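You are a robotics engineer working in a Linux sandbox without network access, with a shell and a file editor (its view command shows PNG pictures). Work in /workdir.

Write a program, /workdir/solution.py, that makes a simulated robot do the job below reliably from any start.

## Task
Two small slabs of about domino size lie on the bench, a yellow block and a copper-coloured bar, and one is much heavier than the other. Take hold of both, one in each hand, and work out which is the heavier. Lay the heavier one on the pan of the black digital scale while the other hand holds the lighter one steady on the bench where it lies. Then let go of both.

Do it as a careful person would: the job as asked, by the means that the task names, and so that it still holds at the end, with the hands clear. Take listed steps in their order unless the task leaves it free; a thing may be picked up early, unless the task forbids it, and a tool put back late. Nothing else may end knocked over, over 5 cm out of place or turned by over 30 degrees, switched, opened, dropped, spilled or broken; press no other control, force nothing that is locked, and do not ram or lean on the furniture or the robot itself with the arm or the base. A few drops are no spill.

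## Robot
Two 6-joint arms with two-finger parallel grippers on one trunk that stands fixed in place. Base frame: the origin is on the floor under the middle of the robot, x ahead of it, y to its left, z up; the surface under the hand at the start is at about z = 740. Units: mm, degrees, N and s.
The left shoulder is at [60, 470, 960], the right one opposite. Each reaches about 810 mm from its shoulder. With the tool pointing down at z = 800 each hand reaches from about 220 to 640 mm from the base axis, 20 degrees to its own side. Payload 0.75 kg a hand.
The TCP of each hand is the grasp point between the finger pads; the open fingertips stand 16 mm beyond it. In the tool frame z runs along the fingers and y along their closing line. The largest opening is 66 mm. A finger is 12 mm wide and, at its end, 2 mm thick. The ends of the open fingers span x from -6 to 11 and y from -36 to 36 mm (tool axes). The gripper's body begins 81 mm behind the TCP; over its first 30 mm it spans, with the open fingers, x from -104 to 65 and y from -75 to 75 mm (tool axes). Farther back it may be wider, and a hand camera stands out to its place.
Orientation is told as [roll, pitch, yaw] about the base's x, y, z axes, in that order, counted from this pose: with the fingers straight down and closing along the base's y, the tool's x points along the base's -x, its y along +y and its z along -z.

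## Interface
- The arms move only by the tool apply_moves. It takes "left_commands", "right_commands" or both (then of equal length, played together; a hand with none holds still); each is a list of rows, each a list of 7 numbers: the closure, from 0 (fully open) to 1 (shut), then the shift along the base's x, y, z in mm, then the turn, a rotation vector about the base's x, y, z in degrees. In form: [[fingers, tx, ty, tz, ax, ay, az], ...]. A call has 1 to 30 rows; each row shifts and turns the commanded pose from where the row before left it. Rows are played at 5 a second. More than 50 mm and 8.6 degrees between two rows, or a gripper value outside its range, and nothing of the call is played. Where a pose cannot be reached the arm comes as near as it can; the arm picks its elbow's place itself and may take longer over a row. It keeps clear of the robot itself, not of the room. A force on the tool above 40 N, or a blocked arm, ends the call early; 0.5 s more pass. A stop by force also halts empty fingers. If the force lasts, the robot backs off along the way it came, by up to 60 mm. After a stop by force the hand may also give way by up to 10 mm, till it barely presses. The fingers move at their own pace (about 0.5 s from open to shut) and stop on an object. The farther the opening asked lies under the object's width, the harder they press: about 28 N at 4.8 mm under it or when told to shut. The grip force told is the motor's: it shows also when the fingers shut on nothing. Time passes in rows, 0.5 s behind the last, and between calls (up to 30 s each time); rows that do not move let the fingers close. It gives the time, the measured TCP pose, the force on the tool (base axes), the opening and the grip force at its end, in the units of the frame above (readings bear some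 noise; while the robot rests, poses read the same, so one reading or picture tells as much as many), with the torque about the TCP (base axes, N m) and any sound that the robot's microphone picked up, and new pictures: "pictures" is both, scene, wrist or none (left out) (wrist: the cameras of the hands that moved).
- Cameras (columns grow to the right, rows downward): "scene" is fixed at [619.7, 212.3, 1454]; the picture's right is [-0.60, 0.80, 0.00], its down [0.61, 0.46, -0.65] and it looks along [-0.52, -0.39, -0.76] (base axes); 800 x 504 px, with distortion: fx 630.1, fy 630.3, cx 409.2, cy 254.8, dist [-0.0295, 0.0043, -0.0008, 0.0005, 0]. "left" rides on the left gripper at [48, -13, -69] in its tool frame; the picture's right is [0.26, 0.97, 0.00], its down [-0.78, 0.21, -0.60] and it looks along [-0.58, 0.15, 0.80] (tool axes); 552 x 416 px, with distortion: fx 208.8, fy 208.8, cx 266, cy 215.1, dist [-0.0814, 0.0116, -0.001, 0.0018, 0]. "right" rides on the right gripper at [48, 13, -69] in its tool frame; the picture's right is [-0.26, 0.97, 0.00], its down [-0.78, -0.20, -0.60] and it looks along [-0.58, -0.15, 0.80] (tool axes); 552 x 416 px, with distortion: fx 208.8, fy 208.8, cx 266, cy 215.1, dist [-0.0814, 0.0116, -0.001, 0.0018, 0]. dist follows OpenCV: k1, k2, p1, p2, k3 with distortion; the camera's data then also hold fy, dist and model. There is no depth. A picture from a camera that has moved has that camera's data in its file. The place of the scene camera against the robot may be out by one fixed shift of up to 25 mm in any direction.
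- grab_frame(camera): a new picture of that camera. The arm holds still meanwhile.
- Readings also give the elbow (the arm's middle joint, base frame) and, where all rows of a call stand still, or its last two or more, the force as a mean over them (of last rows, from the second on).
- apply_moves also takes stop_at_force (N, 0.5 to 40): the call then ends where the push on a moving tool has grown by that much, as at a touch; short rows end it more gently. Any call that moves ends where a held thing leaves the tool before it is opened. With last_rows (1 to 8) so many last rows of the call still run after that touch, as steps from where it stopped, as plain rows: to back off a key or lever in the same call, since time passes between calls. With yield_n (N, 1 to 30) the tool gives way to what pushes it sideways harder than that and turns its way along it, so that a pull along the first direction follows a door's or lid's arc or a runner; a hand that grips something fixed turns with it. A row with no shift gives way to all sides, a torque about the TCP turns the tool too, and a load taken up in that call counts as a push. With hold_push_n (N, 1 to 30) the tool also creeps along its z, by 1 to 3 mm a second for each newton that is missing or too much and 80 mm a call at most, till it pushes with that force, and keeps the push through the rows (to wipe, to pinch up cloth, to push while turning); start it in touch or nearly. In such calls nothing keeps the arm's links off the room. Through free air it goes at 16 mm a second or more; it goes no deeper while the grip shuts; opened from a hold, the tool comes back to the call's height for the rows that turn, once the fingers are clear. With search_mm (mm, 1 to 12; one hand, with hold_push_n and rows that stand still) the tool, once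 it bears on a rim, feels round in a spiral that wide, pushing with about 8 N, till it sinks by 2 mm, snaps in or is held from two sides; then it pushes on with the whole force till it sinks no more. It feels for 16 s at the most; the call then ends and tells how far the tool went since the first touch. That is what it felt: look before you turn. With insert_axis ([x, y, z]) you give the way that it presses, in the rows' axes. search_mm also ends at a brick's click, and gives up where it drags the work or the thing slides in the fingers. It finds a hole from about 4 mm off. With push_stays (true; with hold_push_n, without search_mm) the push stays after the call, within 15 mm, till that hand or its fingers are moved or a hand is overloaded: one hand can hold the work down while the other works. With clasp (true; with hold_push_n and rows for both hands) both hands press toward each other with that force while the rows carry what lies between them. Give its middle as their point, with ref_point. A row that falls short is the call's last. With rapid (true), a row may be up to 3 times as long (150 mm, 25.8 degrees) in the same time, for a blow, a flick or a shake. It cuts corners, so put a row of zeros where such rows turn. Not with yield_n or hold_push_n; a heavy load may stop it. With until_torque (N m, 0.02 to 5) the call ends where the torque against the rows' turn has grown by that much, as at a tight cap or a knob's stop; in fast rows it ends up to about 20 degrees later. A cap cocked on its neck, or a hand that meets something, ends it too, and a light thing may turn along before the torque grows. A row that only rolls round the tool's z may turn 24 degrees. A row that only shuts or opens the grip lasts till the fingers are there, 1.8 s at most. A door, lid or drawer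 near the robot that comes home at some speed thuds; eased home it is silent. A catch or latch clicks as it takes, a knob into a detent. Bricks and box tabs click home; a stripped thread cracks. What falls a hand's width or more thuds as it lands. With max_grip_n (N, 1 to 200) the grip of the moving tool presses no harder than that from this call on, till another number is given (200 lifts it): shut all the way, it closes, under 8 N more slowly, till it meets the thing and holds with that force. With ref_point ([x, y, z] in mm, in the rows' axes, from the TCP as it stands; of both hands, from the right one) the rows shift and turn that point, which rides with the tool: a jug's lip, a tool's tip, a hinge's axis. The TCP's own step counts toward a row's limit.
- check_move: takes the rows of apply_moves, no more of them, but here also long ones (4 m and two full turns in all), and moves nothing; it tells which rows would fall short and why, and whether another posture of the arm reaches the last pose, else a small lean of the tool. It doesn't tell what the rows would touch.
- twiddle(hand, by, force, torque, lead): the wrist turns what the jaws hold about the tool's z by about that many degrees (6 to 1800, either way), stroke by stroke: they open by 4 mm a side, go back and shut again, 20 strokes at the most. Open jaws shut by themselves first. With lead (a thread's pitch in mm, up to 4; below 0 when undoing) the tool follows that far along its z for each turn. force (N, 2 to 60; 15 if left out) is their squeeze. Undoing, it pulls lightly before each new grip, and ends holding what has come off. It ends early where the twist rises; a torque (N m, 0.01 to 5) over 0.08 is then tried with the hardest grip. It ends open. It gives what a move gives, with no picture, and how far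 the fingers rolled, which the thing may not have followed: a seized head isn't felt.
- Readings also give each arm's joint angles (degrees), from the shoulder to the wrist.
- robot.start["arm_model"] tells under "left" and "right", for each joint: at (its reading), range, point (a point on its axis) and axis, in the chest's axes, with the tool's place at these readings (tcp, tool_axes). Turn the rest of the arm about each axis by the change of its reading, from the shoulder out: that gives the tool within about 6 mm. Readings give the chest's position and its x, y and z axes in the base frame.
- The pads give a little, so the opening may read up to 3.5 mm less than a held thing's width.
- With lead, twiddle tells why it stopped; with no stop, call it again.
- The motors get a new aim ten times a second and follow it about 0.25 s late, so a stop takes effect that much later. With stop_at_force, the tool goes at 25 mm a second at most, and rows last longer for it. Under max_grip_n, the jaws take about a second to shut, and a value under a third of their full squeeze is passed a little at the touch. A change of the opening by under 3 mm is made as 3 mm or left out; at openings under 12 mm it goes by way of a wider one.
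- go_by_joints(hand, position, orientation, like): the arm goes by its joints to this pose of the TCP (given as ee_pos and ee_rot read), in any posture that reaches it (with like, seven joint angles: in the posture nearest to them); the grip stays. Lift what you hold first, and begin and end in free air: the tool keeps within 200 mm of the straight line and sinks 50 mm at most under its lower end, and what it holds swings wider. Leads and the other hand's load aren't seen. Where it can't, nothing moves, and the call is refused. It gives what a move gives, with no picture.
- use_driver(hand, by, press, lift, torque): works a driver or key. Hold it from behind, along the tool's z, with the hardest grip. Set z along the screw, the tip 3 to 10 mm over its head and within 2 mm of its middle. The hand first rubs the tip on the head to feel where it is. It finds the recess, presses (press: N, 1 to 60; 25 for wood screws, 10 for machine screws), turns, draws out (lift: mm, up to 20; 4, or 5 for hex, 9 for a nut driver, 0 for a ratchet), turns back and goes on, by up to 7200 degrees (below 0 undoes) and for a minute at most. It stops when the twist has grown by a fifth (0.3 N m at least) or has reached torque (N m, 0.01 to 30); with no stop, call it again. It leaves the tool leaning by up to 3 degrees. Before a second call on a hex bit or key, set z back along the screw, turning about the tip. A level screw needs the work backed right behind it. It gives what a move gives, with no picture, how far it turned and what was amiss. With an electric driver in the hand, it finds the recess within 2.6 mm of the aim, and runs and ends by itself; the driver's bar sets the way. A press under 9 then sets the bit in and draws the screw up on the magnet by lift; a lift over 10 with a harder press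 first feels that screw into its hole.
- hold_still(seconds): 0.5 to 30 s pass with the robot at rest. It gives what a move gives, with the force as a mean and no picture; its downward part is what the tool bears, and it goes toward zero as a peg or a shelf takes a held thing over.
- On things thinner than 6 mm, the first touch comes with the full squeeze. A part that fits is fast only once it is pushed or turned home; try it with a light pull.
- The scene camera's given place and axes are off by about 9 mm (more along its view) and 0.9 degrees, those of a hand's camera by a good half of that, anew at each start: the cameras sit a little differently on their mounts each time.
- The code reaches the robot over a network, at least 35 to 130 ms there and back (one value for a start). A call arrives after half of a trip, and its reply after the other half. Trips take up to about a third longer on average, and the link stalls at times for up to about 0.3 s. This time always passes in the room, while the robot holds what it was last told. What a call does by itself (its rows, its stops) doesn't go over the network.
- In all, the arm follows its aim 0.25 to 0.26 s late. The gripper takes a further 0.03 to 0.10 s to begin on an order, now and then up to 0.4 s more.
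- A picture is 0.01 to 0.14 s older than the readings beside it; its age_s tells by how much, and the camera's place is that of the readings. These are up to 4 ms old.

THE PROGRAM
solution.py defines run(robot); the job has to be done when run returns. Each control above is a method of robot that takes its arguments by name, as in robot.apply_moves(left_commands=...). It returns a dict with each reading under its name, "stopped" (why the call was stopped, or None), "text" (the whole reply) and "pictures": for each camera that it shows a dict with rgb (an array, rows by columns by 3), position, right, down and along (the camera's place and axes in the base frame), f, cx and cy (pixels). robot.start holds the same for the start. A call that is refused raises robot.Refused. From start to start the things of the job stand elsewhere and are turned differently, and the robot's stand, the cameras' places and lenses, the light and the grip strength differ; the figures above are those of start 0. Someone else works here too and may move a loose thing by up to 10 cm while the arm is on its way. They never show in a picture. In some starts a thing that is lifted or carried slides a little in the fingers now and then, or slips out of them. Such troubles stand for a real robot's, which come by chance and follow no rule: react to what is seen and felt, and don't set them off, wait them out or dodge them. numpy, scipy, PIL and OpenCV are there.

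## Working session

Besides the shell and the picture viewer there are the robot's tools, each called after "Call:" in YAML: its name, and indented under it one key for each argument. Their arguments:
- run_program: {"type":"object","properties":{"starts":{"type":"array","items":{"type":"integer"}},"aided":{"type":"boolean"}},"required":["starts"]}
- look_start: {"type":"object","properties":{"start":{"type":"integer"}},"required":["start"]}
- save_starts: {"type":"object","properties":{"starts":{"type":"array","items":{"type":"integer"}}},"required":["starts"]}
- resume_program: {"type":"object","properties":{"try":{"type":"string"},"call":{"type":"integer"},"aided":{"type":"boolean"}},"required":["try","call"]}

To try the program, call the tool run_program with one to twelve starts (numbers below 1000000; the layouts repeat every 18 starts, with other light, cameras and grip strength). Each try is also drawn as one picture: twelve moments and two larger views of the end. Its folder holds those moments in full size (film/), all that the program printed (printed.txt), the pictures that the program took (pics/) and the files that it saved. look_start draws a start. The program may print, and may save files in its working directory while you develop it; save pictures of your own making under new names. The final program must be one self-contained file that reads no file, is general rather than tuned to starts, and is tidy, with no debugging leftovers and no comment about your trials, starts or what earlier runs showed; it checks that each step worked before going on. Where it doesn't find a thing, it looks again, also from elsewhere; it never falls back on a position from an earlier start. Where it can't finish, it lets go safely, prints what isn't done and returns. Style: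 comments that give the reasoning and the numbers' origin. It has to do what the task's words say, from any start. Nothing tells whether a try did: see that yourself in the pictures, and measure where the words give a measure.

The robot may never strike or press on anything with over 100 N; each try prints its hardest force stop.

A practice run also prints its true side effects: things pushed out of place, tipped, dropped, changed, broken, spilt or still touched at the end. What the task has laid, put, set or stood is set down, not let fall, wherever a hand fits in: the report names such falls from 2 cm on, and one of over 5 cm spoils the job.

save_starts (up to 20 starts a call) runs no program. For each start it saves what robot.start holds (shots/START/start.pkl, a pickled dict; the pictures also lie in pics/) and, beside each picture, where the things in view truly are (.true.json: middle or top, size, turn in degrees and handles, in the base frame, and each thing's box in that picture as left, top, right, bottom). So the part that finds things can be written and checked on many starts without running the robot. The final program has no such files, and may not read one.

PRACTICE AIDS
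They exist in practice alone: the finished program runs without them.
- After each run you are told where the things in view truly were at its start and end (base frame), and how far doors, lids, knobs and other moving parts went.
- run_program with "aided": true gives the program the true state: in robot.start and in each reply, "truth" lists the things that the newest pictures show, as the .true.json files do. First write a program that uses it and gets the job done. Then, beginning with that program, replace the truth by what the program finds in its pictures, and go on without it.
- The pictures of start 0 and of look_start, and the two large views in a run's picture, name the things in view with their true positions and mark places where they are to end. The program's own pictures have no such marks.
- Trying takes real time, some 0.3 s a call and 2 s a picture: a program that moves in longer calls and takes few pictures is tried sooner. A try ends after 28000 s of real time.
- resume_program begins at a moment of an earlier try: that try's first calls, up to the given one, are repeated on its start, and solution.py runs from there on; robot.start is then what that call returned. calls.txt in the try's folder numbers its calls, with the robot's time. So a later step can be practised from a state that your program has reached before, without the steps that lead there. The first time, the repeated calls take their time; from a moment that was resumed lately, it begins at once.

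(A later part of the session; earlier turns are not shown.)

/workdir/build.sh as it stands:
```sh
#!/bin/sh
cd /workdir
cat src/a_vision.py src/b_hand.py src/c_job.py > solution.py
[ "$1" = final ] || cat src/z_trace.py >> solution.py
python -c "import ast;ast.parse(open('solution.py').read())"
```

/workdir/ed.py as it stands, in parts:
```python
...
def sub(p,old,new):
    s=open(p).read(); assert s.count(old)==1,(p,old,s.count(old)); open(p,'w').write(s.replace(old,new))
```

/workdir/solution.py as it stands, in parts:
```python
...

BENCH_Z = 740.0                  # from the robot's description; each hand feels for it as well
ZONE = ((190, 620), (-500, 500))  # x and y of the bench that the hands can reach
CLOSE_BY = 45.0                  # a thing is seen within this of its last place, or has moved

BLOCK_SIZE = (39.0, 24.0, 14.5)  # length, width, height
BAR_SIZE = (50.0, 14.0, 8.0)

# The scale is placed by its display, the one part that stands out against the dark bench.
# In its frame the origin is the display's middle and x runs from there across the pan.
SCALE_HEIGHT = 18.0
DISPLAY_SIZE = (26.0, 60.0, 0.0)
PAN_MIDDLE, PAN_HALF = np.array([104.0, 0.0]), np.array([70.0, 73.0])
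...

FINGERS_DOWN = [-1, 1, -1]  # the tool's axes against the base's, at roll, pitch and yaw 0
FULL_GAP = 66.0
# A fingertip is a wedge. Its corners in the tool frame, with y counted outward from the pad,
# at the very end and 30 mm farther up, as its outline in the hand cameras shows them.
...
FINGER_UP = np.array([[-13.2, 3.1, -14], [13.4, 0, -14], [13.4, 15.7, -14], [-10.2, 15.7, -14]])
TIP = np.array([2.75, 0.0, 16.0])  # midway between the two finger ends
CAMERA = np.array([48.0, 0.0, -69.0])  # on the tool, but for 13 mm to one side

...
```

```bash
cd /workdir && cat src/b_hand.py
```

```text
# -------------------------------------------------------------------- moving
#
# A "pose" is [x, y, z, yaw, pitch] of the fingertips. At pitch 0 the fingers point down;
# above 0 they point partly along the yaw, so both tips stay at one height.


def orientation(poses):
    """The tool's axes, as columns, for poses [..., 5]."""
    angles = (poses[..., 3:] * [1, -1]).reshape(-1, 2)
    turn = Rotation.from_euler("ZY", angles, degrees=True).as_matrix()
    return (turn * FINGERS_DOWN).reshape(poses.shape[:-1] + (3, 3))


def excess(value, fine, limit):
    """0 while the value is on the easy side of `fine`, rising to 1 at the limit and on."""
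    return np.maximum((value - fine) / (limit - fine), 0) ** 2


def between(start, goals, count=6):
    """Poses along the straight ways from start to the goals: [..., count, 5]."""
    shares = np.linspace(0, 1, count + 1)[1:, None]
    return start[..., None, :] + (goals - start)[..., None, :] * shares


class Hand:
    """One arm. Its joints are soft and stick, so the tool rests up to a centimetre from its
    command; every move is therefore asked for as the way still to go from the read pose."""

    def __init__(self, robot, readings, side):
        self.robot, self.readings, self.side = robot, readings, side
        self.sign = 1 if side == "left" else -1
        self.shoulder = SHOULDER * [1, self.sign, 1]
        self.closure = 1 - min(self.gap / FULL_GAP, 1)
        self.mount_error = np.zeros(3)
        self.drag = []        # the pushes read while sinking freely in this posture
        self.stroke = None    # (command, slack in it) that lifts the hand for hefting
        self.taken_at = None  # the pose in which it took hold

    # Readings

    def read(self, name):
        return np.asarray(self.readings[f"{self.side}_{name}"], float)

    @property
    def rotation(self):
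        turn = Rotation.from_euler("xyz", self.read("ee_rot"), degrees=True)
        return turn.as_matrix() * FINGERS_DOWN

    @property
    def pose(self):
        rotation = self.rotation
        ahead = -rotation[:, 0]
        yaw, pitch = np.degrees([np.arctan2(ahead[1], ahead[0]), np.arcsin(ahead[2])])
        return self.pose_at(self.read("ee_pos") + rotation @ TIP, yaw, pitch)

    @property
    def height(self):
        return self.pose[2]

    @property
    def gap(self):
        return float(self.read("finger_gap"))

    @property
    def push(self):
        """The upward force read on the tool, friction included."""
        return self.read("contact_force")[2]

    @property
    def friction(self):
        """What the push reads when the hand sinks through free air: 4 to 8 N, by posture."""
        return np.median(self.drag[-5:]) if self.drag else 8.0

    def holds(self):
        return self.closure == 1 and self.gap > 4  # the bar's thinnest side reads 4.5 at least

    def shot(self, picture):
        rotation = self.rotation
        return View(picture, rotation @ self.mount_error), self.read("ee_pos"), rotation, self.gap

    def photograph(self):
        self.readings.update(self.robot.grab_frame(camera=self.side))
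        return self.shot(self.readings["pictures"][self.side])

    def look(self):
        view, tcp, rotation, gap = self.photograph()
        for side in (-1, 1):
            view.hide(tcp + finger_corners(gap, side, 1.6) @ rotation.T)
        return view

    # Geometry

    def bearing(self, points):
        away = points[..., :2] - self.shoulder[:2]
        return np.degrees(np.arctan2(away[..., 1], away[..., 0]))

    def pose_at(self, tip, yaw, pitch):
        """The yaw is counted from the arm's bearing, so no move turns the wrist past its stop."""
        tip = np.asarray(tip, float)
        bearing = self.bearing(tip)
        return np.r_[tip, bearing + wrap(yaw - bearing), pitch]

    def limb(self, poses):
        """The balls of the hand [..., ball, 3], the wrist and the elbow, at these poses."""
        axes = np.swapaxes(orientation(poses), -1, -2)
        balls = poses[..., None, :3] + (HAND_BALLS[:, :3] - TIP) @ axes
        wrist = balls[..., -1, :]
        span = wrist - self.shoulder
        length = np.linalg.norm(span, axis=-1, keepdims=True)
        up = [0, 0, 1] - span * span[..., 2:] / length ** 2
        up /= np.linalg.norm(up, axis=-1, keepdims=True)
        elbow = self.shoulder + span / 2 + up * np.sqrt(np.maximum(LINK ** 2 - length ** 2 / 4, 0))
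        return balls, wrist, elbow

    def awkwardness(self, poses, others):
        """0 for an easy pose, over 100 for one past a limit. `others`: the other hand's balls."""
        balls, wrist, elbow = self.limb(poses)
        radii = HAND_BALLS[:, 3]
        forearm = (wrist - elbow) / np.linalg.norm(wrist - elbow, axis=-1, keepdims=True)
        bend = np.degrees(np.arccos(np.clip((forearm * orientation(poses)[..., 2]).sum(-1), -1, 1)))
        room = np.linalg.norm(balls[..., None, :] - others, axis=-1) - radii - radii[:, None]
        stand = np.maximum(balls[..., 0] - STAND_X, balls[..., 2] - STAND_Z) - radii
        strains = np.array([
            excess(np.linalg.norm(wrist - self.shoulder, axis=-1), 530, 590),  # straight at 606
            excess(bend, 30, 8) + excess(bend, 105, 122),  # a straight wrist spins; stop at 126
            excess(np.abs(poses[..., 3] - self.bearing(wrist)), 110, 165),     # stop at 175
            excess(room.min((-1, -2)), 50, 5),
            excess(stand.min(-1), 35, 0)])
        # The stand counts threefold: the arm will not go nearer, and an aim may shift by 10 mm.
        return strains.sum(0) + 2 * strains[-1] + 100 * (strains.max(0) > 1)

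    # Moves

    def play(self, rows, rest=0):
        """Play rows of [shift, turn] and then so many at rest."""
        held = len(rows) > 0 and self.holds()
        rows = [[self.closure, *map(float, row)] for row in [*rows, *[np.zeros(6)] * rest]]
        self.readings.update(self.robot.apply_moves(**{f"{self.side}_commands": rows}))
        if held and not self.holds():
            raise Setback(f"the {self.side} hand lost what it held")
        if self.readings["stopped"]:
            raise Setback(f"the {self.side} arm was stopped: {self.readings['stopped']}")

    def shift_up(self, by, rest=0):
        rows = int(abs(by) // 45) + 1  # a row may be 50 mm long
        self.play([[0, 0, by / rows, 0, 0, 0]] * rows, rest)

    def set_gap(self, gap):
        self.closure = float(np.clip(1 - gap / FULL_GAP, 0, 1))
        self.play([], rest=3)

    def go(self, goal, within=6.0, pace=30.0):
        """Go straight to a pose, at `pace` mm a row. Friction only ever leaves a move short,
        so asking for the remainder again and again closes in without overshooting."""
        self.drag = []
        for _ in range(10):
            start = self.pose
            distance, angle = np.linalg.norm((goal - start)[:3]), np.linalg.norm((goal - start)[3:])
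            if distance < within and angle < 3:
                return
            # A call may have 30 rows, and a row may turn by 8.6 degrees.
            way = between(start, goal, int(np.ceil(max(distance / pace, angle / 7))))[:30]
            rotations = np.tile(self.rotation, (len(way) + 1, 1, 1))
            if angle > 2:
                rotations[1:] = orientation(way)
            tcps = np.vstack([start[:3], way[:, :3]]) - rotations @ TIP
            turns = Rotation.from_matrix(rotations[1:] @ np.swapaxes(rotations[:-1], 1, 2))
            turns = turns.as_rotvec(degrees=True)
            turns[0] *= min(1, 8.4 / max(np.linalg.norm(turns[0]), 1))  # it also takes out any roll
            self.play(np.hstack([np.diff(tcps, axis=0), turns]))
            if self.push > 20:  # twice the most that friction gives
                raise Setback(f"the {self.side} hand meets something on its way")
        if np.linalg.norm((goal - self.pose)[:3]) > within + 6:
            raise Setback(f"the {self.side} hand does not get to {np.round(goal)}")

    def rise_to(self, height):
        """Straight up, without a turn."""
        for _ in range(12):
            step = min(height - self.height, 150)
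            if step < 1.5:
                return
            rows = int(np.ceil(step / 25))
            self.play([[0, 0, max(step, 3) / rows, 0, 0, 0]] * rows)

    def sink_to(self, height):
        """Straight down in small steps. Returns (whether it was stopped short, the command).

        Friction reads as a push of several newtons, so a touch is told by the tool standing
        still for two steps while the push grows beyond what it was in free air.
        """
        heights, total = [self.height], 0.0
        while self.height > height + 0.4 and total < heights[0] - height + 50:
            # With the push below 0 the joints' slack is still being taken up.
            step = 3.0 if self.push < 0 else float(np.clip(self.height - height, 0.8, 1.6))
            self.shift_up(-step)
            total += step
            heights.append(self.height)
            grown = self.push - self.friction
            still = len(heights) > 2 and heights[-3] - heights[-1] < 0.8
            if grown > 11 or (still and grown > 6):
                return True, total
            if heights[-2] - heights[-1] > 0.6 * step and self.push > 3:
                self.drag.append(self.push)
        return False, total

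    def ease_off(self, push):
        """Take back the command until the hand reads no more than this push, or lifts."""
        start = self.height
        for _ in range(15):
            if self.push < push or self.height > start + 0.5:
                return
            self.shift_up(2.0)
```

```bash
cd /workdir && cat src/c_job.py
```

```text
# ------------------------------------------------------------------- the job

TRIES = 10
PARK = np.array([300.0, 330.0, BENCH_Z + 250])  # on the hand's own side, clear of the work
SPARE_GAP = 20.0     # the hand strays up to 8 mm sideways when it turns from down to up
TIP_CLEARANCE = 2.0  # fingertips that bear on the bench jam when they open or shut
DEEPEST = BENCH_Z - 15  # the bench is felt above this, for all the error in the read pose
HEFT_HEIGHT = 7.0
CARRY_CLEARANCE = 15.0  # over the pan: the arm may sag 10 mm, and a slab that slips falls little
# (turn from the arm's bearing, pitch) of successive looks; a new slant moves the lamp's glare.
SLANTS = ((0, 15), (-50, 28), (50, 28), (0, 0), (0, 32))


class Job:
    def __init__(self, robot):
        self.robot = robot
        self.readings = dict(robot.start)
        self.hands = [Hand(robot, self.readings, side) for side in ("left", "right")]
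        self.block = Slab("yellow block", BLOCK_SIZE, View.yellow)
        self.bar = Slab("copper bar", BAR_SIZE, View.copper)
        self.scale = Scale()
        self.scale_in_scene = None
        # Metal is the likelier to be heavy, so its hand gets ready for the pan; hefting decides.
        self.heavier, self.lighter = self.bar, self.block
        self.compared = False
        self.to_do = ["find the things", "take hold of both slabs", "tell which is heavier",
                      "lay the heavier on the scale", "let go of the lighter"]

    def carry_out(self):
        for stage in (self.find_things, self.take_both, self.compare,
                      self.lay_heavier, self.release_lighter):
            stage()
            self.to_do.pop(0)

    def persist(self, step, slab):
        """Do a step with the slab in hand; after a setback, take the slab afresh and try again."""
        for _ in range(TRIES):
            try:
                if not slab.hand.holds():
                    self.take(slab)
                return step(slab)
            except Setback as setback:
                print(f"{slab.name}: {setback}")
                was_shut = slab.hand.closure == 1
                self.let_go(slab.hand)
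                if was_shut:  # so it will be found below the hand
                    slab.place = slab.hand.pose[[0, 1, 3]]
                    slab.floor = self.scale.floor_under(slab.place)
        raise Failed(f"no success with the {slab.name} in {TRIES} tries")

    # Choosing poses

    def other(self, hand):
        return self.hands[hand is self.hands[0]]

    def cost_of_way(self, hand, start, goals, other_pose=None):
        """How awkward it is to go from start to each goal and to be there."""
        other = self.other(hand)
        others = other.limb(other.pose if other_pose is None else other_pose)[0]
        awkward = hand.awkwardness(between(start, goals), others)
        cost = awkward[..., -1] + 0.3 * awkward.max(-1) + np.abs(goals - start)[..., 3] / 900
        # The cameras give no depth, so tall things are kept clear of by staying over the part
        # of the bench that the job itself takes up: no farther ahead than the scale's far edge.
        far_edge = ZONE[0][1] - 120 if self.scale.place is None else self.pan_spots([0, 0])[0] + 90
        ahead = (hand.limb(goals)[0][..., 0] + HAND_BALLS[:, 3]).max(-1)
        return cost + np.minimum(excess(ahead, far_edge - 30, far_edge + 40), 20)

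    def lookout(self, hand, target, height, slant):
        """A pose this high over the target that has it in the clear part of the picture."""
        bearing = hand.bearing(target)
        angles = grid(bearing + np.arange(-100, 101, 25), range(0, 41, 4))
        poses = np.hstack([np.zeros((len(angles), 3)), angles])
        rotations = orientation(poses)
        sight = rotations @ [-0.1, 0, 1]  # midway between the picture's top and the fingertips
        to_tip = rotations @ (TIP - CAMERA)
        poses[:, :3] = target - sight * (to_tip[:, 2:] - height) / sight[:, 2:] + to_tip
        wanted = np.array(SLANTS[slant % len(SLANTS)]) + [bearing, 0]
        cost = self.cost_of_way(hand, hand.pose, poses)
        cost += (((angles - wanted) / [60, 20]) ** 2).sum(1)
        return poses[np.argmin(cost)] if cost.min() < 100 else None

    def pan_spots(self, offsets):
        return to_base(self.scale.place, PAN_MIDDLE + np.asarray(offsets))

    def plan_laying(self, hand, pitch, start=None, other_pose=None):
        """The best pose over the pan for a hand that holds at this pitch, and its cost."""
        # 28 mm off the middle, the bar's end is still 17 mm inside the pan.
        bearing = hand.bearing(self.pan_spots([0, 0]))
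        options = grid((-28, 0, 28), (-28, 0, 28), bearing + np.arange(-120, 121, 15))
        tips = at_height(self.pan_spots(options[:, :2]), self.scale.floor + CARRY_CLEARANCE)
        poses = np.column_stack([tips, options[:, 2], np.full(len(options), pitch)])
        cost = self.cost_of_way(hand, poses if start is None else start, poses, other_pose)
        cost += 0.2 * ((options[:, :2] / 28) ** 2).sum(1)
        return poses[np.argmin(cost)], cost.min()

    def plan_grip(self, slab, quarters=range(4)):
        """Choose the pose to take a slab in, and the size that it then has between the fingers.
        The hand may be turned by so many quarter turns against the slab's length."""
        hand, carrier = slab.hand, self.heavier.hand
        tip = np.r_[slab.place[:2], slab.floor]
        options = []
        for quarter, pitch in itertools.product(quarters, range(0, 36, 5)):
            pose = hand.pose_at(tip, slab.place[2] + 90 * quarter, pitch)
            width = slab.size[1 - quarter % 2]
            cost = self.cost_of_way(hand, pose + [0, 0, 100, 0, 0], pose)
            cost += abs(pose[3] - hand.pose[3]) / 900
            cost += (pitch / 35) ** 2 + 1.5 * (quarter % 2)  # upright and by its sides is safest
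            for failed in slab.failed_grips:  # unless the slab has moved since, try another way
                if apart(pose, failed) < 25:
                    cost += abs(wrap(pose[3] - failed[3], 180)) < 30
                    cost += np.linalg.norm((pose - failed)[3:]) < 12
            # The pitch cannot change once the slab is held, so it has to suit the pan as well.
            if hand is carrier:
                cost += self.plan_laying(hand, pitch)[1]
            elif carrier.holds():
                cost += self.plan_laying(carrier, carrier.pose[4], other_pose=pose)[1]
            if slab.floor == BENCH_Z:
                # At the height of the scale's edge a finger is 10 mm thick and 20 wide.
                reach = min(width + SPARE_GAP, FULL_GAP) / 2 + 10
                fingers = to_base(pose[[0, 1, 3]], grid((-10, 10), (-reach, reach)))
                cost += min(excess(self.scale.beyond(fingers).min(), 4, -4), 6)
            options.append((cost, pose, width))
        cost, pose, width = min(options, key=lambda option: option[0])
        if cost > 100:
            raise Failed(f"the {hand.side} hand has no way to take the {slab.name} for the job")
        return pose, width

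    # Finding

    def scene(self):
        self.readings.update(self.robot.grab_frame(camera="scene"))
        return View(self.readings["pictures"]["scene"])

    def park(self, hand):
        hand.rise_to(PARK[2] - 50)
        hand.go(np.r_[PARK * [1, hand.sign, 1], 0, 0], within=15)

    def guesses(self, thing, hand):
        """Where to look: its last place, where the scene camera has it, then all over the bench."""
        last = thing.place
        if last is not None:
            yield last
        seen = thing.find(self.scene())
        for place in (seen, seen, last):
            if place is not None:
                yield place
        spots = grid((260, 360, 460), hand.sign * np.array([350, 200, 50, -100]))
        centre = next(place for place in (seen, last, [330, hand.sign * 50]) if place is not None)
        yield from [*spots[np.argsort(np.linalg.norm(spots - centre[:2], axis=1))]] * 2

    def search(self, thing, hand):
        """Find a thing with a hand's camera, from high enough to see 15 cm round the guess."""
        hand.rise_to(thing.floor + 120)
        for slant, guess in enumerate(self.guesses(thing, hand)):
            pose = self.lookout(hand, np.r_[guess[:2], thing.floor], 160, slant)
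            if pose is None:
                continue
            hand.go(pose, within=15)
            place = thing.find(hand.look(), guess, 170)
            if place is not None:
                thing.place = place
                return True
        return False

    def locate(self, slab):
        if not self.search(slab, slab.hand):
            raise Failed(f"the {slab.name} was not found")
        slab.floor = self.scale.floor_under(slab.place)

    def measure_scale(self, hand):
        """Place the scale as this hand sees it. The hand is tilted by some unknown degrees,
        which tell less the nearer the fingertips are, so the last look is from close by."""
        if not self.search(self.scale, hand):
            raise Failed("the scale was not found")
        for slant in range(len(SLANTS)):
            pose = self.lookout(hand, np.r_[self.scale.place[:2], self.scale.floor], 90, slant)
            if pose is not None:
                hand.go(pose, within=12)
                place = self.scale.find(hand.look(), self.scale.place, CLOSE_BY)
                if place is not None:
                    self.scale.place = place
                    break
        hand.rise_to(self.scale.floor + 120)

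    def follow_scale(self):
        """If the scene camera sees that the scale was moved, move its known place likewise."""
        then = self.scale_in_scene
        now = None if then is None else self.scale.find(self.scene(), then, 120)
        if now is None or apart(now, then) < 15 or abs(now[2] - then[2]) > 45:
            return False
        self.scale.place = self.scale.place + now - then
        self.scale_in_scene = now
        return True

    def find_things(self):
        first_shots = [hand.shot(self.robot.start["pictures"][hand.side]) for hand in self.hands]
        for hand, first_shot in zip(self.hands, first_shots):
            self.park(hand)
            hand.set_gap(FULL_GAP)
            hand.mount_error = mount_error([first_shot, hand.photograph()])

        view = self.scene()
        self.scale.place = self.scale.find(view)
        for slab in (self.block, self.bar):
            slab.place = slab.find(view)
            for hand in self.hands:
                if slab.place is None:
                    self.search(slab, hand)
                    self.park(hand)
            if slab.place is None:
                raise Failed(f"the {slab.name} was not found")
        left_to_right = sorted((self.block, self.bar), key=lambda slab: -slab.place[1])
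        for hand, slab in zip(self.hands, left_to_right):
            slab.hand = hand

    # Taking hold and letting go

    def follow(self, slab):
        place = slab.find(slab.hand.look(), slab.place, CLOSE_BY)
        if place is None:
            raise Setback("it is no longer seen where it lay")
        slab.place = place

    def check_between_fingers(self, slab):
        self.follow(slab)
        along, across = to_local(slab.hand.pose[[0, 1, 3]], slab.place[:2])
        if abs(along) > 12 or abs(across) > SPARE_GAP / 2:
            raise Setback("it does not lie between the fingers")

    def come_down(self, slab, pose, gap):
        """Bring the fingers, this far open, down at the slab's middle until they touch."""
        hand = slab.hand
        # Beside the scale a finger may come down on its edge, so heights are counted from that.
        top = self.scale.floor_under(pose, reach=FULL_GAP / 2 + 5)
        # Each look is nearer and so truer; it also shows if someone has moved the slab.
        for height, within in ((100, 10), (55, 6), (30, 4)):
            pose[2] = top + height
            hand.go(pose, within)
            self.follow(slab)
            pose[:2] = slab.place[:2]
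            pose[3] += wrap(slab.place[2] - pose[3], 90)
        hand.set_gap(gap)
        hand.go(pose, within=2.5)
        pose[2] = top + 15
        hand.go(pose, within=3, pace=8)
        # A pitched hand feels the surface up to 10 mm early: by a fingertip's corner and its tilt.
        if not hand.sink_to(DEEPEST)[0] or hand.height > top + 12:
            raise Setback(f"the fingers did not meet the surface (z = {hand.height:.0f})")

    def draw_clear(self, slab):
        """Slide a slab away from the scale's side, with the shut fingertips on its top."""
        hand = slab.hand
        self.come_down(slab, self.plan_grip(slab, quarters=(0, 2))[0], gap=0)
        hand.ease_off(hand.friction + 4)
        hand.play([[*self.scale.away(slab.place) * 5, 0, 0, 0, 0]] * 9)
        slab.place[:2] = hand.pose[:2]
        self.let_go(hand)
        self.locate(slab)

    def take(self, slab):
        hand = slab.hand
        if slab is self.heavier:
            self.measure_scale(hand)
        self.locate(slab)
        # An open finger needs 30 mm from the slab's middle. The lighter is to stay where it
        # lies, so it is shifted only once a grip has failed.
        hemmed_in = 0 < self.scale.beyond(slab.place[:2]) < 30
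        if hemmed_in and (slab is self.heavier or slab.failed_grips):
            self.draw_clear(slab)
        if slab is self.heavier:
            self.scale_in_scene = self.scale.find(self.scene(), self.scale.place, 100)
        pose, width = self.plan_grip(slab)
        slab.failed_grips.append(pose.copy())  # until it has come off
        self.come_down(slab, pose, width + SPARE_GAP)
        slab.floor = self.scale.floor if hand.height > BENCH_Z + 12 else BENCH_Z

        # Lifting off and coming back shows how long a command a heft needs in this posture.
        hand.taken_at = hand.pose + [0, 0, TIP_CLEARANCE, 0, 0]
        hand.rise_to(hand.taken_at[2] + HEFT_HEIGHT + 1)
        top = hand.height
        command = hand.sink_to(hand.taken_at[2])[1]
        hand.stroke = command, command - (top - hand.height)
        self.check_between_fingers(slab)
        if not self.compared:
            slab.tare = np.mean([self.heft(hand) for _ in range(3)])
            self.check_between_fingers(slab)

        hand.set_gap(0)
        if not hand.holds() or hand.gap > width + 5:
            raise Setback(f"the fingers shut to {hand.gap:.0f} mm")
        slab.failed_grips.pop()

    def take_both(self):
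        for slab in (self.heavier, self.lighter):
            self.persist(lambda slab: None, slab)

    def let_go(self, hand):
        """Set down whatever the hand holds, open it and draw it up."""
        try:
            if hand.holds():
                hand.sink_to(DEEPEST)
            self.release(hand)
        except Setback as setback:
            print(setback)
        hand.rise_to(hand.height + 100 if hand.height < BENCH_Z + 60 else BENCH_Z + 120)
        hand.set_gap(FULL_GAP)

    def release(self, hand):
        """Stop pressing, open just enough, and rise clear of the slab."""
        if hand.height < self.scale.floor + CARRY_CLEARANCE:
            hand.ease_off(0.5)
        if hand.closure == 1:
            hand.set_gap(hand.gap + SPARE_GAP)
        hand.rise_to(hand.height + 30)

    # Weighing

    def heft(self, hand):
        """Lift the hand a little and return the upward force that it reads there.

        Friction adds some 10 N to the reading, twenty times a slab's weight, but adds the same
        each time the same lift is made. So the same lift with the empty hand serves as tare.
        """
        command, slack = hand.stroke
        hand.shift_up(command, rest=16)
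        force = hand.read("mean force")[2]
        hand.shift_up(-slack)
        hand.sink_to(hand.taken_at[2])
        if hand.height > hand.taken_at[2] + 2.5:
            raise Setback("it has slid down in the fingers")
        return force

    def weigh(self, slab):
        slab.weights.append(slab.tare - self.heft(slab.hand))

    def heft_both(self):
        """By how many times its own doubt the slab taken for the heavier outweighs the other."""
        slabs = (self.heavier, self.lighter)
        for slab in slabs:
            slab.weights = []
        for lifts in range(1, 6):
            for slab in slabs:
                self.persist(self.weigh, slab)
            # A lift's reading scatters by about 0.15 N; each of the two tares is a mean of three.
            doubt = 0.15 * np.sqrt(2 / lifts + 2 / 3)
            lead = (np.median(slabs[0].weights) - np.median(slabs[1].weights)) / doubt
            if lifts > 1 and abs(lead) > 2:
                break
        print("hefted:", ", ".join(f"{s.name} {np.median(s.weights):.2f} N" for s in slabs))
        return lead

    def compare(self):
        lead = self.heft_both()
        if lead < 1:  # no clear answer, or a surprising one: make sure with fresh grips and tares
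            for hand in self.hands:
                self.let_go(hand)
            self.take_both()
            lead = (lead + self.heft_both()) / np.sqrt(2)
        self.compared = True
        if lead < -2:
            self.heavier, self.lighter = self.lighter, self.heavier
            self.let_go(self.heavier.hand)  # to take it afresh, in a way that suits the pan
        elif lead < 1:
            print("hefting does not tell the two apart; the metal is taken to be the heavier")

    # Laying

    def steady(self, slab):
        """Hold the slab lightly down on the bench."""
        if not slab.hand.sink_to(DEEPEST)[0]:
            raise Setback("the bench is not felt under it")
        slab.hand.ease_off(slab.hand.friction + 4)

    def carry(self, hand, goal):
        """Go level in short legs, so that a sag is put right before it grows."""
        start = hand.pose
        legs = np.ceil(max(apart(goal, start) / 45, abs(goal[3] - start[3]) / 30, 1))
        for pose in between(start, goal, int(legs)):
            hand.go(np.r_[pose[:2], goal[2], pose[3:]], within=10, pace=15)
            hand.rise_to(goal[2] - 3)

    def lay(self, slab):
        hand = slab.hand
        level = hand.taken_at[2] + self.scale.floor - slab.floor  # as this hand will feel the pan
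        height = level + CARRY_CLEARANCE
        self.follow_scale()
        hand.rise_to(height)
        hand.shift_up(-hand.stroke[1] / 2)  # else it springs up by the slack as it starts sideways
        for _ in range(3):
            start = hand.pose
            goal, cost = self.plan_laying(hand, start[4], start)
            if cost > 100:
                raise Setback("the pan cannot be reached with this grip")
            goal[2] = height
            if self.scale.beyond(start[:2]) > 0:
                # Come in over the scale's side, well away from the button on its front.
                (_, side), (depth, _) = to_local(self.scale.place, [start[:2], goal[:2]])
                beside = BODY_HALF[1] + BAR_SIZE[0] / 2
                gate = to_base(self.scale.place, [depth, np.clip(side, -beside, beside)])
                self.carry(hand, np.r_[gate, goal[2:]])
            self.carry(hand, goal)
            hand.go(goal, within=5)
            if not self.follow_scale():
                break
        if not self.lighter.hand.holds():
            self.persist(self.steady, self.lighter)
        if not hand.sink_to(level - SCALE_HEIGHT / 2)[0]:
            # What is down there is unknown, so the slab goes back to where it was taken.
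            hand.rise_to(height)
            self.carry(hand, np.r_[hand.taken_at[:2], height, hand.taken_at[3:]])
            raise Setback("the pan is not felt under it")
        slab.place, slab.floor = hand.pose[[0, 1, 3]], self.scale.floor
        self.release(hand)
        self.check_on_pan(slab)

    def look_after_release(self, slab):
        slab.hand.set_gap(FULL_GAP)
        try:
            self.follow(slab)
        except Setback:
            self.locate(slab)

    def check_on_pan(self, slab):
        """Look afresh at both the slab and the scale."""
        self.look_after_release(slab)
        self.measure_scale(slab.hand)
        corners = to_base(slab.place, grid((-0.5, 0.5), (-0.5, 0.5)) * slab.size[:2])
        if self.scale.beyond(corners, PAN_MIDDLE, PAN_HALF).max() > 5:
            raise Setback("it does not lie wholly on the pan")

    def lay_heavier(self):
        self.persist(self.steady, self.lighter)
        self.persist(self.lay, self.heavier)
        self.park(self.heavier.hand)

    def release_lighter(self):
        self.release(self.lighter.hand)
        self.look_after_release(self.lighter)
        self.park(self.lighter.hand)

    def withdraw(self):
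        """After a failure: leave nothing in the hands, and the hands clear."""
        for hand in self.hands:
            try:
                self.let_go(hand)
                self.park(hand)
            except (Setback, self.robot.Refused) as trouble:
                print(f"the {hand.side} hand could not withdraw: {trouble}")


def run(robot):
    job = Job(robot)
    try:
        job.carry_out()
        print(f"done: the {job.heavier.name} lies on the scale")
    except (Failed, Setback, robot.Refused) as trouble:
        print(f"{trouble}\nnot done: {'; '.join(job.to_do)}")
        job.withdraw()
```

```bash
cd /workdir && cat ed.py && python - <<'EOF'
from ed import *
sub(A, '''BENCH_Z = 740.0                  # from the robot's description; each hand feels for it as well
ZONE = ((190, 620), (-500, 500))  # x and y of the bench that the hands can reach
CLOSE_BY = 45.0                  # a thing is seen within this of its last place, or has moved

BLOCK_SIZE = (39.0, 24.0, 14.5)  # length, width, height
BAR_SIZE = (50.0, 14.0, 8.0)

# The scale is placed by its display, the one part that stands out against the dark bench.
# In its frame the origin is the display's middle and x runs from there across the pan.
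''', '''BENCH_Z = 740.0                   # from the robot's description; each hand feels for it as well
ZONE = ((190, 620), (-500, 500))  # x and y of the bench that the hands can reach
CLOSE_BY = 45.0                   # a thing is seen within this of its last place, or has moved

# Length, width and height, as measured on the things themselves.
BLOCK_SIZE = (39.0, 24.0, 14.5)
BAR_SIZE = (50.0, 14.0, 8.0)

# The scale, measured likewise. It is placed by its display, the one part that stands out against
# the dark bench. In its frame the origin is the display's middle and x runs across the pan.
''')
sub(A, '''FINGERS_DOWN = [-1, 1, -1]  # the tool's axes against the base's, at roll, pitch and yaw 0
FULL_GAP = 66.0
''', '''FINGERS_DOWN = [-1, 1, -1]  # the tool's axes against the base's, at roll, pitch and yaw 0
FULL_GAP = 66.0             # the gripper's largest opening
''')
sub(A, '''TIP = np.array([2.75, 0.0, 16.0])  # midway between the two finger ends
''', '''TIP = np.array([2.75, 0.0, 16.0])      # midway between the two finger ends
''')
sub(C, '''TRIES = 10
PARK = np.array([300.0, 330.0, BENCH_Z + 250])  # on the hand's own side, clear of the work
SPARE_GAP = 20.0     # the hand strays up to 8 mm sideways when it turns from down to up
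TIP_CLEARANCE = 2.0  # fingertips that bear on the bench jam when they open or shut
DEEPEST = BENCH_Z - 15  # the bench is felt above this, for all the error in the read pose
HEFT_HEIGHT = 7.0
CARRY_CLEARANCE = 15.0  # over the pan: the arm may sag 10 mm, and a slab that slips falls little
''', '''PARK = np.array([300.0, 330.0, BENCH_Z + 250])  # on the hand's own side, clear of the work
TRIES = 10              # for each step: a slab may be moved, or slip, several times running
SPARE_GAP = 20.0        # the hand strays up to 8 mm sideways when it turns from down to up
TIP_CLEARANCE = 2.0     # fingertips that bear on the bench jam when they open or shut
DEEPEST = BENCH_Z - 15  # the bench is felt above this, for all the error in the read pose
HEFT_HEIGHT = 7.0       # surely off the bench, yet a slab that slips out stays where it lay
CARRY_CLEARANCE = 15.0  # over the pan: the arm may sag 10 mm, and a slab that slips falls little
''')
EOF
./build.sh final && awk 'length>100' solution.py | wc -l && wc -l solution.py
```

```text
A,B,C='src/a_vision.py','src/b_hand.py','src/c_job.py'
def sub(p,old,new):
    s=open(p).read(); assert s.count(old)==1,(p,old,s.count(old)); open(p,'w').write(s.replace(old,new))
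0
1074 solution.py
```

Call:
run_program:
  starts: [306,307,308,309,310,311,312,313,314]

```text
start 306: the program ran to its end; ended at 59 s after 57 calls; force stops 0; side effects: none; picture: runs/014_start306/film.png
truly, at the start (base frame, mm): beeswax block middle [348.0, 80.0, 747.0], turned -139.0 degrees; copper ingot middle [275.0, -339.0, 744.0], turned 16.0 degrees; kitchen scale pan top [408.0, -106.0, 758.0], turned -90.0 degrees; water bottle middle [588.0, -443.0, 899.0], turned 90.0 degrees; kitchen scale middle [390.0, -106.0, 749.0], turned -90.0 degrees; kitchen scale tare button middle [304.0, -161.0, 759.0], slid to -0.0 (shut 0.0, open 2.0); long plastic wrapper middle [605.0, -263.0, 743.0], its own corners [[644.0, -413.0, 746.0], [588.0, -110.0, 740.0], [563.0, -114.0, 742.0], [619.0, -416.0, 740.0]], 100% lying open; brass filigree ornament middle [647.0, -240.0, 749.0], turned 82.0 degrees; flat file middle [678.0, -386.0, 748.0], turned 90.0 degrees; red and yellow snack bag middle [663.0, -81.0, 753.0]; desk lamp middle [609.0, 384.0, 968.0], turned 90.0 degrees; black pin vice middle [670.0, -479.0, 752.0], turned 90.0 degrees; striped tissue pack middle [743.0, -9.0, 768.0]; steel parts cup middle [720.0, 214.0, 758.0], turned 90.0 degrees; borax bag middle [729.0, -226.0, 745.0]; part stripped red wire middle [744.0, -436.0, 742.0], turned 90.0 degrees
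truly, at the end (base frame, mm): beeswax block middle [348.0, 80.0, 747.0], turned -139.0 degrees; copper ingot middle [182.0, -327.0, 744.0], turned 15.0 degrees; kitchen scale pan top [408.0, -106.0, 758.0], turned -90.0 degrees; kitchen scale tare button middle [304.0, -161.0, 759.0], slid to -0.0 (shut 0.0, open 2.0); lid middle [588.0, -443.0, 1053.0], turned 90.0 degrees; desk lamp middle [609.0, 384.0, 968.0], turned 90.0 degrees; water bottle middle [588.0, -443.0, 899.0], turned 90.0 degrees; kitchen scale middle [390.0, -106.0, 749.0], turned -90.0 degrees; desk lamp switch middle [537.0, 431.0, 762.0], slid to -0.0 (shut 0.0, open 2.0); long plastic wrapper middle [605.0, -263.0, 743.0], its own corners [[644.0, -413.0, 746.0], [588.0, -110.0, 740.0], [563.0, -114.0, 742.0], [619.0, -416.0, 740.0]], 100% lying open; brass filigree ornament middle [647.0, -240.0, 749.0], turned 82.0 degrees
truly, parts that move: kitchen scale tare button slides from 0 (shut) to 2 (open) mm: -0 at the start, -0 to -0 on the way, -0 at the end; desk lamp switch slides from 0 (shut) to 2 (open) mm: -0 at the start, -0 to -0 on the way, -0 at the end
copper bar: it is no longer seen where it lay
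the right hand has no way to take the copper bar for the job
not done: take hold of both slabs; tell which is heavier; lay the heavier on the scale; let go of the lighter

start 307: the program ran to its end; ended at 251 s after 235 calls; force stops 0; side effects: none; picture: runs/014_start307/film.png
truly, at the start (base frame, mm): beeswax block middle [243.0, 238.0, 747.0], turned 45.0 degrees; copper ingot middle [246.0, -234.0, 744.0], turned 3.0 degrees; kitchen scale pan top [408.0, 35.0, 758.0], turned -90.0 degrees; kitchen scale tare button middle [304.0, -20.0, 759.0], slid to -0.0 (shut 0.0, open 2.0); kitchen scale middle [390.0, 35.0, 749.0], turned -90.0 degrees; desk lamp middle [609.0, 525.0, 968.0], turned 90.0 degrees; steel parts cup middle [720.0, 355.0, 758.0], turned 90.0 degrees; desk lamp switch middle [537.0, 572.0, 762.0], slid to -0.0 (shut 0.0, open 2.0); striped tissue pack middle [743.0, 41.0, 768.0]; red and yellow snack bag middle [663.0, -31.0, 753.0]; long plastic wrapper middle [605.0, -213.0, 743.0], its own corners [[644.0, -362.0, 746.0], [588.0, -59.0, 740.0], [563.0, -63.0, 742.0], [620.0, -366.0, 740.0]], 100% lying open; water bottle middle [588.0, -393.0, 899.0], turned 90.0 degrees; brass filigree ornament middle [647.0, -190.0, 749.0], turned 82.0 degrees
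truly, at the end (base frame, mm): beeswax block middle [244.0, 236.0, 747.0], turned 46.0 degrees; copper ingot middle [407.0, 40.0, 762.0], turned -110.0 degrees; kitchen scale pan top [408.0, 35.0, 758.0], turned -90.0 degrees; lid middle [588.0, -393.0, 1053.0], turned 90.0 degrees; water bottle middle [588.0, -393.0, 899.0], turned 90.0 degrees; desk lamp middle [609.0, 525.0, 968.0], turned 90.0 degrees; kitchen scale tare button middle [304.0, -20.0, 759.0], slid to -0.0 (shut 0.0, open 2.0); kitchen scale middle [390.0, 35.0, 749.0], turned -90.0 degrees; long plastic wrapper middle [605.0, -213.0, 743.0], its own corners [[644.0, -362.0, 746.0], [588.0, -59.0, 740.0], [563.0, -63.0, 742.0], [620.0, -366.0, 740.0]], 100% lying open
truly, parts that move: kitchen scale tare button slides from 0 (shut) to 2 (open) mm: -0 at the start, -0 to -0 on the way, -0 at the end; desk lamp switch slides from 0 (shut) to 2 (open) mm: -0 at the start, -0 to -0 on the way, -0 at the end
hefted: copper bar 0.99 N, yellow block 0.05 N
done: the copper bar lies on the scale

start 308: the program ran to its end; ended at 249 s after 254 calls; force stops 0; side effects: none; picture: runs/014_start308/film.png
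truly, at the start (base frame, mm): beeswax block middle [315.0, 163.0, 747.0], turned 71.0 degrees; copper ingot middle [406.0, -228.0, 744.0], turned 2.0 degrees; kitchen scale pan top [433.0, -100.0, 758.0], turned -90.0 degrees; kitchen scale tare button middle [329.0, -155.0, 759.0], slid to -0.0 (shut 0.0, open 2.0); kitchen scale middle [415.0, -100.0, 749.0], turned -90.0 degrees; desk lamp middle [634.0, 390.0, 968.0], turned 90.0 degrees; steel parts cup middle [745.0, 220.0, 758.0], turned 90.0 degrees; long plastic wrapper middle [705.0, -313.0, 743.0], its own corners [[744.0, -463.0, 746.0], [688.0, -160.0, 740.0], [663.0, -164.0, 742.0], [719.0, -466.0, 740.0]], 100% lying open; brass filigree ornament middle [747.0, -290.0, 749.0], turned 82.0 degrees; red and yellow snack bag middle [763.0, -131.0, 753.0]; water bottle middle [688.0, -493.0, 899.0], turned 90.0 degrees
truly, at the end (base frame, mm): beeswax block middle [312.0, 163.0, 747.0], turned 72.0 degrees; copper ingot middle [434.0, -98.0, 762.0], turned 63.0 degrees; kitchen scale pan top [433.0, -100.0, 758.0], turned -90.0 degrees; kitchen scale tare button middle [329.0, -155.0, 759.0], slid to -0.0 (shut 0.0, open 2.0); desk lamp middle [634.0, 390.0, 968.0], turned 90.0 degrees; kitchen scale middle [415.0, -100.0, 749.0], turned -90.0 degrees; lid middle [688.0, -493.0, 1053.0], turned 90.0 degrees; water bottle middle [688.0, -493.0, 899.0], turned 90.0 degrees
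truly, parts that move: kitchen scale tare button slides from 0 (shut) to 2 (open) mm: -0 at the start, -0 to -0 on the way, -0 at the end; desk lamp switch slides from 0 (shut) to 2 (open) mm: -0 at the start, -0 to -0 on the way, -0 at the end
hefted: copper bar 0.74 N, yellow block 0.19 N
done: the copper bar lies on the scale

start 309: the program ran to its end; ended at 246 s after 254 calls; force stops 0; side effects: none; picture: runs/014_start309/film.png
truly, at the start (base frame, mm): beeswax block middle [353.0, 304.0, 747.0], turned 68.0 degrees; copper ingot middle [372.0, -92.0, 744.0], turned 163.0 degrees; kitchen scale pan top [458.0, 31.0, 758.0], turned -90.0 degrees; kitchen scale tare button middle [354.0, -24.0, 759.0], slid to -0.0 (shut 0.0, open 2.0); kitchen scale middle [440.0, 31.0, 749.0], turned -90.0 degrees; long plastic wrapper middle [655.0, -213.0, 743.0], its own corners [[694.0, -362.0, 746.0], [638.0, -59.0, 740.0], [613.0, -63.0, 742.0], [670.0, -366.0, 740.0]], 100% lying open; red and yellow snack bag middle [713.0, -31.0, 753.0]; brass filigree ornament middle [697.0, -190.0, 749.0], turned 82.0 degrees; desk lamp middle [659.0, 521.0, 968.0], turned 90.0 degrees; water bottle middle [638.0, -393.0, 899.0], turned 90.0 degrees
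truly, at the end (base frame, mm): beeswax block middle [358.0, 224.0, 747.0], turned 68.0 degrees; copper ingot middle [451.0, 6.0, 762.0], turned -126.0 degrees; kitchen scale pan top [458.0, 31.0, 758.0], turned -90.0 degrees; lid middle [638.0, -393.0, 1053.0], turned 90.0 degrees; water bottle middle [638.0, -393.0, 899.0], turned 90.0 degrees; desk lamp middle [659.0, 521.0, 968.0], turned 90.0 degrees; kitchen scale tare button middle [354.0, -24.0, 759.0], slid to -0.0 (shut 0.0, open 2.0); kitchen scale middle [440.0, 31.0, 749.0], turned -90.0 degrees
truly, parts that move: kitchen scale tare button slides from 0 (shut) to 2 (open) mm: -0 at the start, -0 to -0 on the way, -0 at the end; desk lamp switch slides from 0 (shut) to 2 (open) mm: -0 at the start, -0 to -0 on the way, -0 at the end
hefted: copper bar 0.84 N, yellow block 0.35 N
done: the copper bar lies on the scale

start 310: the program ran to its end; ended at 232 s after 232 calls; force stops 0; side effects: none; picture: runs/014_start310/film.png
truly, at the start (base frame, mm): beeswax block middle [405.0, 246.0, 747.0], turned 109.0 degrees; copper ingot middle [310.0, -253.0, 744.0], turned -78.0 degrees; kitchen scale pan top [488.0, -50.0, 758.0], turned -90.0 degrees; kitchen scale tare button middle [384.0, -105.0, 759.0], slid to -0.0 (shut 0.0, open 2.0); kitchen scale middle [470.0, -50.0, 749.0], turned -90.0 degrees
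truly, at the end (base frame, mm): beeswax block middle [405.0, 245.0, 747.0], turned 107.0 degrees; copper ingot middle [489.0, -47.0, 762.0], turned -115.0 degrees; kitchen scale pan top [488.0, -50.0, 758.0], turned -90.0 degrees; kitchen scale tare button middle [384.0, -105.0, 759.0], slid to -0.0 (shut 0.0, open 2.0); desk lamp middle [689.0, 440.0, 968.0], turned 90.0 degrees; kitchen scale middle [470.0, -50.0, 749.0], turned -90.0 degrees
truly, parts that move: kitchen scale tare button slides from 0 (shut) to 2 (open) mm: -0 at the start, -0 to -0 on the way, -0 at the end; desk lamp switch slides from 0 (shut) to 2 (open) mm: -0 at the start, -0 to -0 on the way, -0 at the end
hefted: copper bar 0.75 N, yellow block 0.05 N
done: the copper bar lies on the scale

start 311: the program ran to its end; ended at 300 s after 324 calls; force stops 0; side effects: none; picture: runs/014_start311/film.png
truly, at the start (base frame, mm): beeswax block middle [358.0, 94.0, 747.0], turned 88.0 degrees; copper ingot middle [297.0, -305.0, 744.0], turned 61.0 degrees; kitchen scale pan top [408.0, -153.0, 758.0], turned -90.0 degrees; lid middle [588.0, -393.0, 1053.0], turned 90.0 degrees; water bottle middle [588.0, -393.0, 899.0], turned 90.0 degrees; kitchen scale middle [390.0, -153.0, 749.0], turned -90.0 degrees; kitchen scale tare button middle [304.0, -208.0, 759.0], slid to -0.0 (shut 0.0, open 2.0); red and yellow snack bag middle [663.0, -31.0, 753.0]; desk lamp middle [609.0, 337.0, 968.0], turned 90.0 degrees; striped tissue pack middle [743.0, 41.0, 768.0]; long plastic wrapper middle [605.0, -213.0, 743.0], its own corners [[644.0, -363.0, 746.0], [588.0, -60.0, 740.0], [563.0, -64.0, 742.0], [619.0, -366.0, 740.0]], 100% lying open; steel parts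 cup middle [720.0, 167.0, 758.0], turned 90.0 degrees; brass filigree ornament middle [647.0, -190.0, 749.0], turned 82.0 degrees; desk lamp switch middle [537.0, 384.0, 762.0], slid to -0.0 (shut 0.0, open 2.0); black pin vice middle [670.0, -429.0, 752.0], turned 90.0 degrees; flat file middle [678.0, -336.0, 748.0], turned 90.0 degrees
truly, at the end (base frame, mm): beeswax block middle [361.0, 93.0, 747.0], turned 86.0 degrees; copper ingot middle [413.0, -150.0, 765.0], turned 71.0 degrees; kitchen scale pan top [408.0, -153.0, 758.0], turned -90.0 degrees; kitchen scale tare button middle [304.0, -208.0, 759.0], slid to -0.0 (shut 0.0, open 2.0); lid middle [588.0, -393.0, 1053.0], turned 90.0 degrees; desk lamp middle [609.0, 337.0, 968.0], turned 90.0 degrees; water bottle middle [588.0, -393.0, 899.0], turned 90.0 degrees; kitchen scale middle [390.0, -153.0, 749.0], turned -90.0 degrees; desk lamp switch middle [537.0, 384.0, 762.0], slid to -0.0 (shut 0.0, open 2.0); long plastic wrapper middle [605.0, -213.0, 743.0], its own corners [[644.0, -363.0, 746.0], [588.0, -60.0, 740.0], [563.0, -64.0, 742.0], [619.0, -366.0, 740.0]], 100% lying open
truly, parts that move: kitchen scale tare button slides from 0 (shut) to 2 (open) mm: -0 at the start, -0 to -0 on the way, -0 at the end; desk lamp switch slides from 0 (shut) to 2 (open) mm: -0 at the start, -0 to -0 on the way, -0 at the end
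copper bar: it is no longer seen where it lay
hefted: copper bar 0.98 N, yellow block 0.19 N
copper bar: the right hand lost what it held
done: the copper bar lies on the scale

start 312: the program ran to its end; ended at 282 s after 302 calls; force stops 0; side effects: none; picture: runs/014_start312/film.png
truly, at the start (base frame, mm): beeswax block middle [300.0, 241.0, 747.0], turned 96.0 degrees; copper ingot middle [365.0, -192.0, 744.0], turned 79.0 degrees; kitchen scale pan top [390.0, 0.0, 758.0], turned -90.0 degrees; kitchen scale tare button middle [286.0, -55.0, 759.0], slid to -0.0 (shut 0.0, open 2.0); kitchen scale middle [372.0, 0.0, 749.0], turned -90.0 degrees; long plastic wrapper middle [655.0, -213.0, 743.0], its own corners [[694.0, -362.0, 746.0], [638.0, -59.0, 740.0], [613.0, -63.0, 742.0], [670.0, -366.0, 740.0]], 100% lying open; water bottle middle [638.0, -393.0, 899.0], turned 90.0 degrees; desk lamp middle [591.0, 490.0, 968.0], turned 90.0 degrees; brass filigree ornament middle [697.0, -190.0, 749.0], turned 82.0 degrees; red and yellow snack bag middle [713.0, -31.0, 753.0]; steel parts cup middle [702.0, 320.0, 758.0], turned 90.0 degrees; flat file middle [728.0, -336.0, 748.0], turned 90.0 degrees
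truly, at the end (base frame, mm): beeswax block middle [298.0, 242.0, 747.0], turned 95.0 degrees; copper ingot middle [394.0, 9.0, 762.0], turned 64.0 degrees; kitchen scale pan top [390.0, 0.0, 758.0], turned -90.0 degrees; desk lamp middle [591.0, 490.0, 968.0], turned 90.0 degrees; lid middle [638.0, -393.0, 1053.0], turned 90.0 degrees; kitchen scale tare button middle [286.0, -55.0, 759.0], slid to -0.0 (shut 0.0, open 2.0); water bottle middle [638.0, -393.0, 899.0], turned 90.0 degrees; kitchen scale middle [372.0, 0.0, 749.0], turned -90.0 degrees
truly, parts that move: kitchen scale tare button slides from 0 (shut) to 2 (open) mm: -0 at the start, -0 to -0 on the way, -0 at the end; desk lamp switch slides from 0 (shut) to 2 (open) mm: -0 at the start, -0 to -0 on the way, -0 at the end
copper bar: it does not lie between the fingers
hefted: copper bar 0.68 N, yellow block 0.18 N
done: the copper bar lies on the scale

start 313: the program ran to its end; ended at 239 s after 244 calls; force stops 0; side effects: none; picture: runs/014_start313/film.png
truly, at the start (base frame, mm): beeswax block middle [399.0, 5.0, 747.0], turned 53.0 degrees; copper ingot middle [279.0, -321.0, 744.0], turned 30.0 degrees; kitchen scale pan top [408.0, -122.0, 758.0], turned -90.0 degrees; water bottle middle [588.0, -393.0, 899.0], turned 90.0 degrees; kitchen scale tare button middle [304.0, -177.0, 759.0], slid to -0.0 (shut 0.0, open 2.0); lid middle [588.0, -393.0, 1053.0], turned 90.0 degrees; kitchen scale middle [390.0, -122.0, 749.0], turned -90.0 degrees; long plastic wrapper middle [605.0, -213.0, 743.0], its own corners [[644.0, -363.0, 746.0], [588.0, -60.0, 740.0], [563.0, -64.0, 742.0], [619.0, -366.0, 740.0]], 100% lying open; brass filigree ornament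 middle [647.0, -190.0, 749.0], turned 82.0 degrees; flat file middle [678.0, -336.0, 748.0], turned 90.0 degrees; black pin vice middle [670.0, -429.0, 752.0], turned 90.0 degrees; part stripped red wire middle [744.0, -386.0, 742.0], turned 90.0 degrees; thick copper wire middle [751.0, -358.0, 742.0], turned 90.0 degrees; borax bag middle [729.0, -176.0, 745.0]
truly, at the end (base frame, mm): beeswax block middle [399.0, 6.0, 747.0], turned 54.0 degrees; copper ingot middle [407.0, -157.0, 762.0], turned -56.0 degrees; kitchen scale pan top [408.0, -122.0, 758.0], turned -90.0 degrees; kitchen scale tare button middle [304.0, -177.0, 759.0], slid to -0.0 (shut 0.0, open 2.0); lid middle [588.0, -393.0, 1053.0], turned 90.0 degrees; desk lamp middle [609.0, 368.0, 968.0], turned 90.0 degrees; water bottle middle [588.0, -393.0, 899.0], turned 90.0 degrees; kitchen scale middle [390.0, -122.0, 749.0], turned -90.0 degrees; long plastic wrapper middle [605.0, -213.0, 743.0], its own corners [[644.0, -363.0, 746.0], [588.0, -60.0, 740.0], [563.0, -64.0, 742.0], [619.0, -366.0, 740.0]], 100% lying open
truly, parts that move: kitchen scale tare button slides from 0 (shut) to 2 (open) mm: -0 at the start, -0 to -0 on the way, -0 at the end; desk lamp switch slides from 0 (shut) to 2 (open) mm: -0 at the start, -0 to -0 on the way, -0 at the end
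hefted: copper bar 0.62 N, yellow block 0.19 N
done: the copper bar lies on the scale

start 314: the program ran to its end; ended at 313 s after 307 calls; force stops 0; side effects: none; picture: runs/014_start314/film.png
truly, at the start (base frame, mm): beeswax block middle [301.0, 179.0, 747.0], turned 145.0 degrees; copper ingot middle [297.0, -227.0, 744.0], turned 51.0 degrees; kitchen scale pan top [458.0, -42.0, 758.0], turned -90.0 degrees; kitchen scale tare button middle [354.0, -97.0, 759.0], slid to -0.0 (shut 0.0, open 2.0); water bottle middle [638.0, -343.0, 899.0], turned 90.0 degrees; lid middle [638.0, -343.0, 1053.0], turned 90.0 degrees; kitchen scale middle [440.0, -42.0, 749.0], turned -90.0 degrees; long plastic wrapper middle [655.0, -163.0, 743.0], its own corners [[694.0, -313.0, 746.0], [638.0, -10.0, 740.0], [613.0, -14.0, 742.0], [669.0, -316.0, 740.0]], 100% lying open; brass filigree ornament middle [697.0, -140.0, 749.0], turned 82.0 degrees; flat file middle [728.0, -286.0, 748.0], turned 90.0 degrees; black pin vice middle [720.0, -379.0, 752.0], turned 90.0 degrees; part stripped red wire middle [794.0, -336.0, 742.0], turned 90.0 degrees; borax bag middle [779.0, -126.0, 745.0]; thick copper wire middle [801.0, -308.0, 742.0], turned 90.0 degrees; red and yellow snack bag middle [713.0, 19.0, 753.0]
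truly, at the end (base frame, mm): beeswax block middle [303.0, 177.0, 747.0], turned 146.0 degrees; copper ingot middle [430.0, -35.0, 762.0], turned 48.0 degrees; kitchen scale pan top [458.0, -42.0, 758.0], turned -90.0 degrees; lid middle [638.0, -343.0, 1053.0], turned 90.0 degrees; kitchen scale tare button middle [354.0, -97.0, 759.0], slid to -0.0 (shut 0.0, open 2.0); water bottle middle [638.0, -343.0, 899.0], turned 90.0 degrees; desk lamp middle [659.0, 448.0, 968.0], turned 90.0 degrees; kitchen scale middle [440.0, -42.0, 749.0], turned -90.0 degrees
truly, parts that move: kitchen scale tare button slides from 0 (shut) to 2 (open) mm: -0 at the start, -0 to -0 on the way, -0 at the end; desk lamp switch slides from 0 (shut) to 2 (open) mm: -0 at the start, -0 to -0 on the way, -0 at the end
hefted: copper bar 0.51 N, yellow block 0.07 N
copper bar: the right hand lost what it held
done: the copper bar lies on the scale
```

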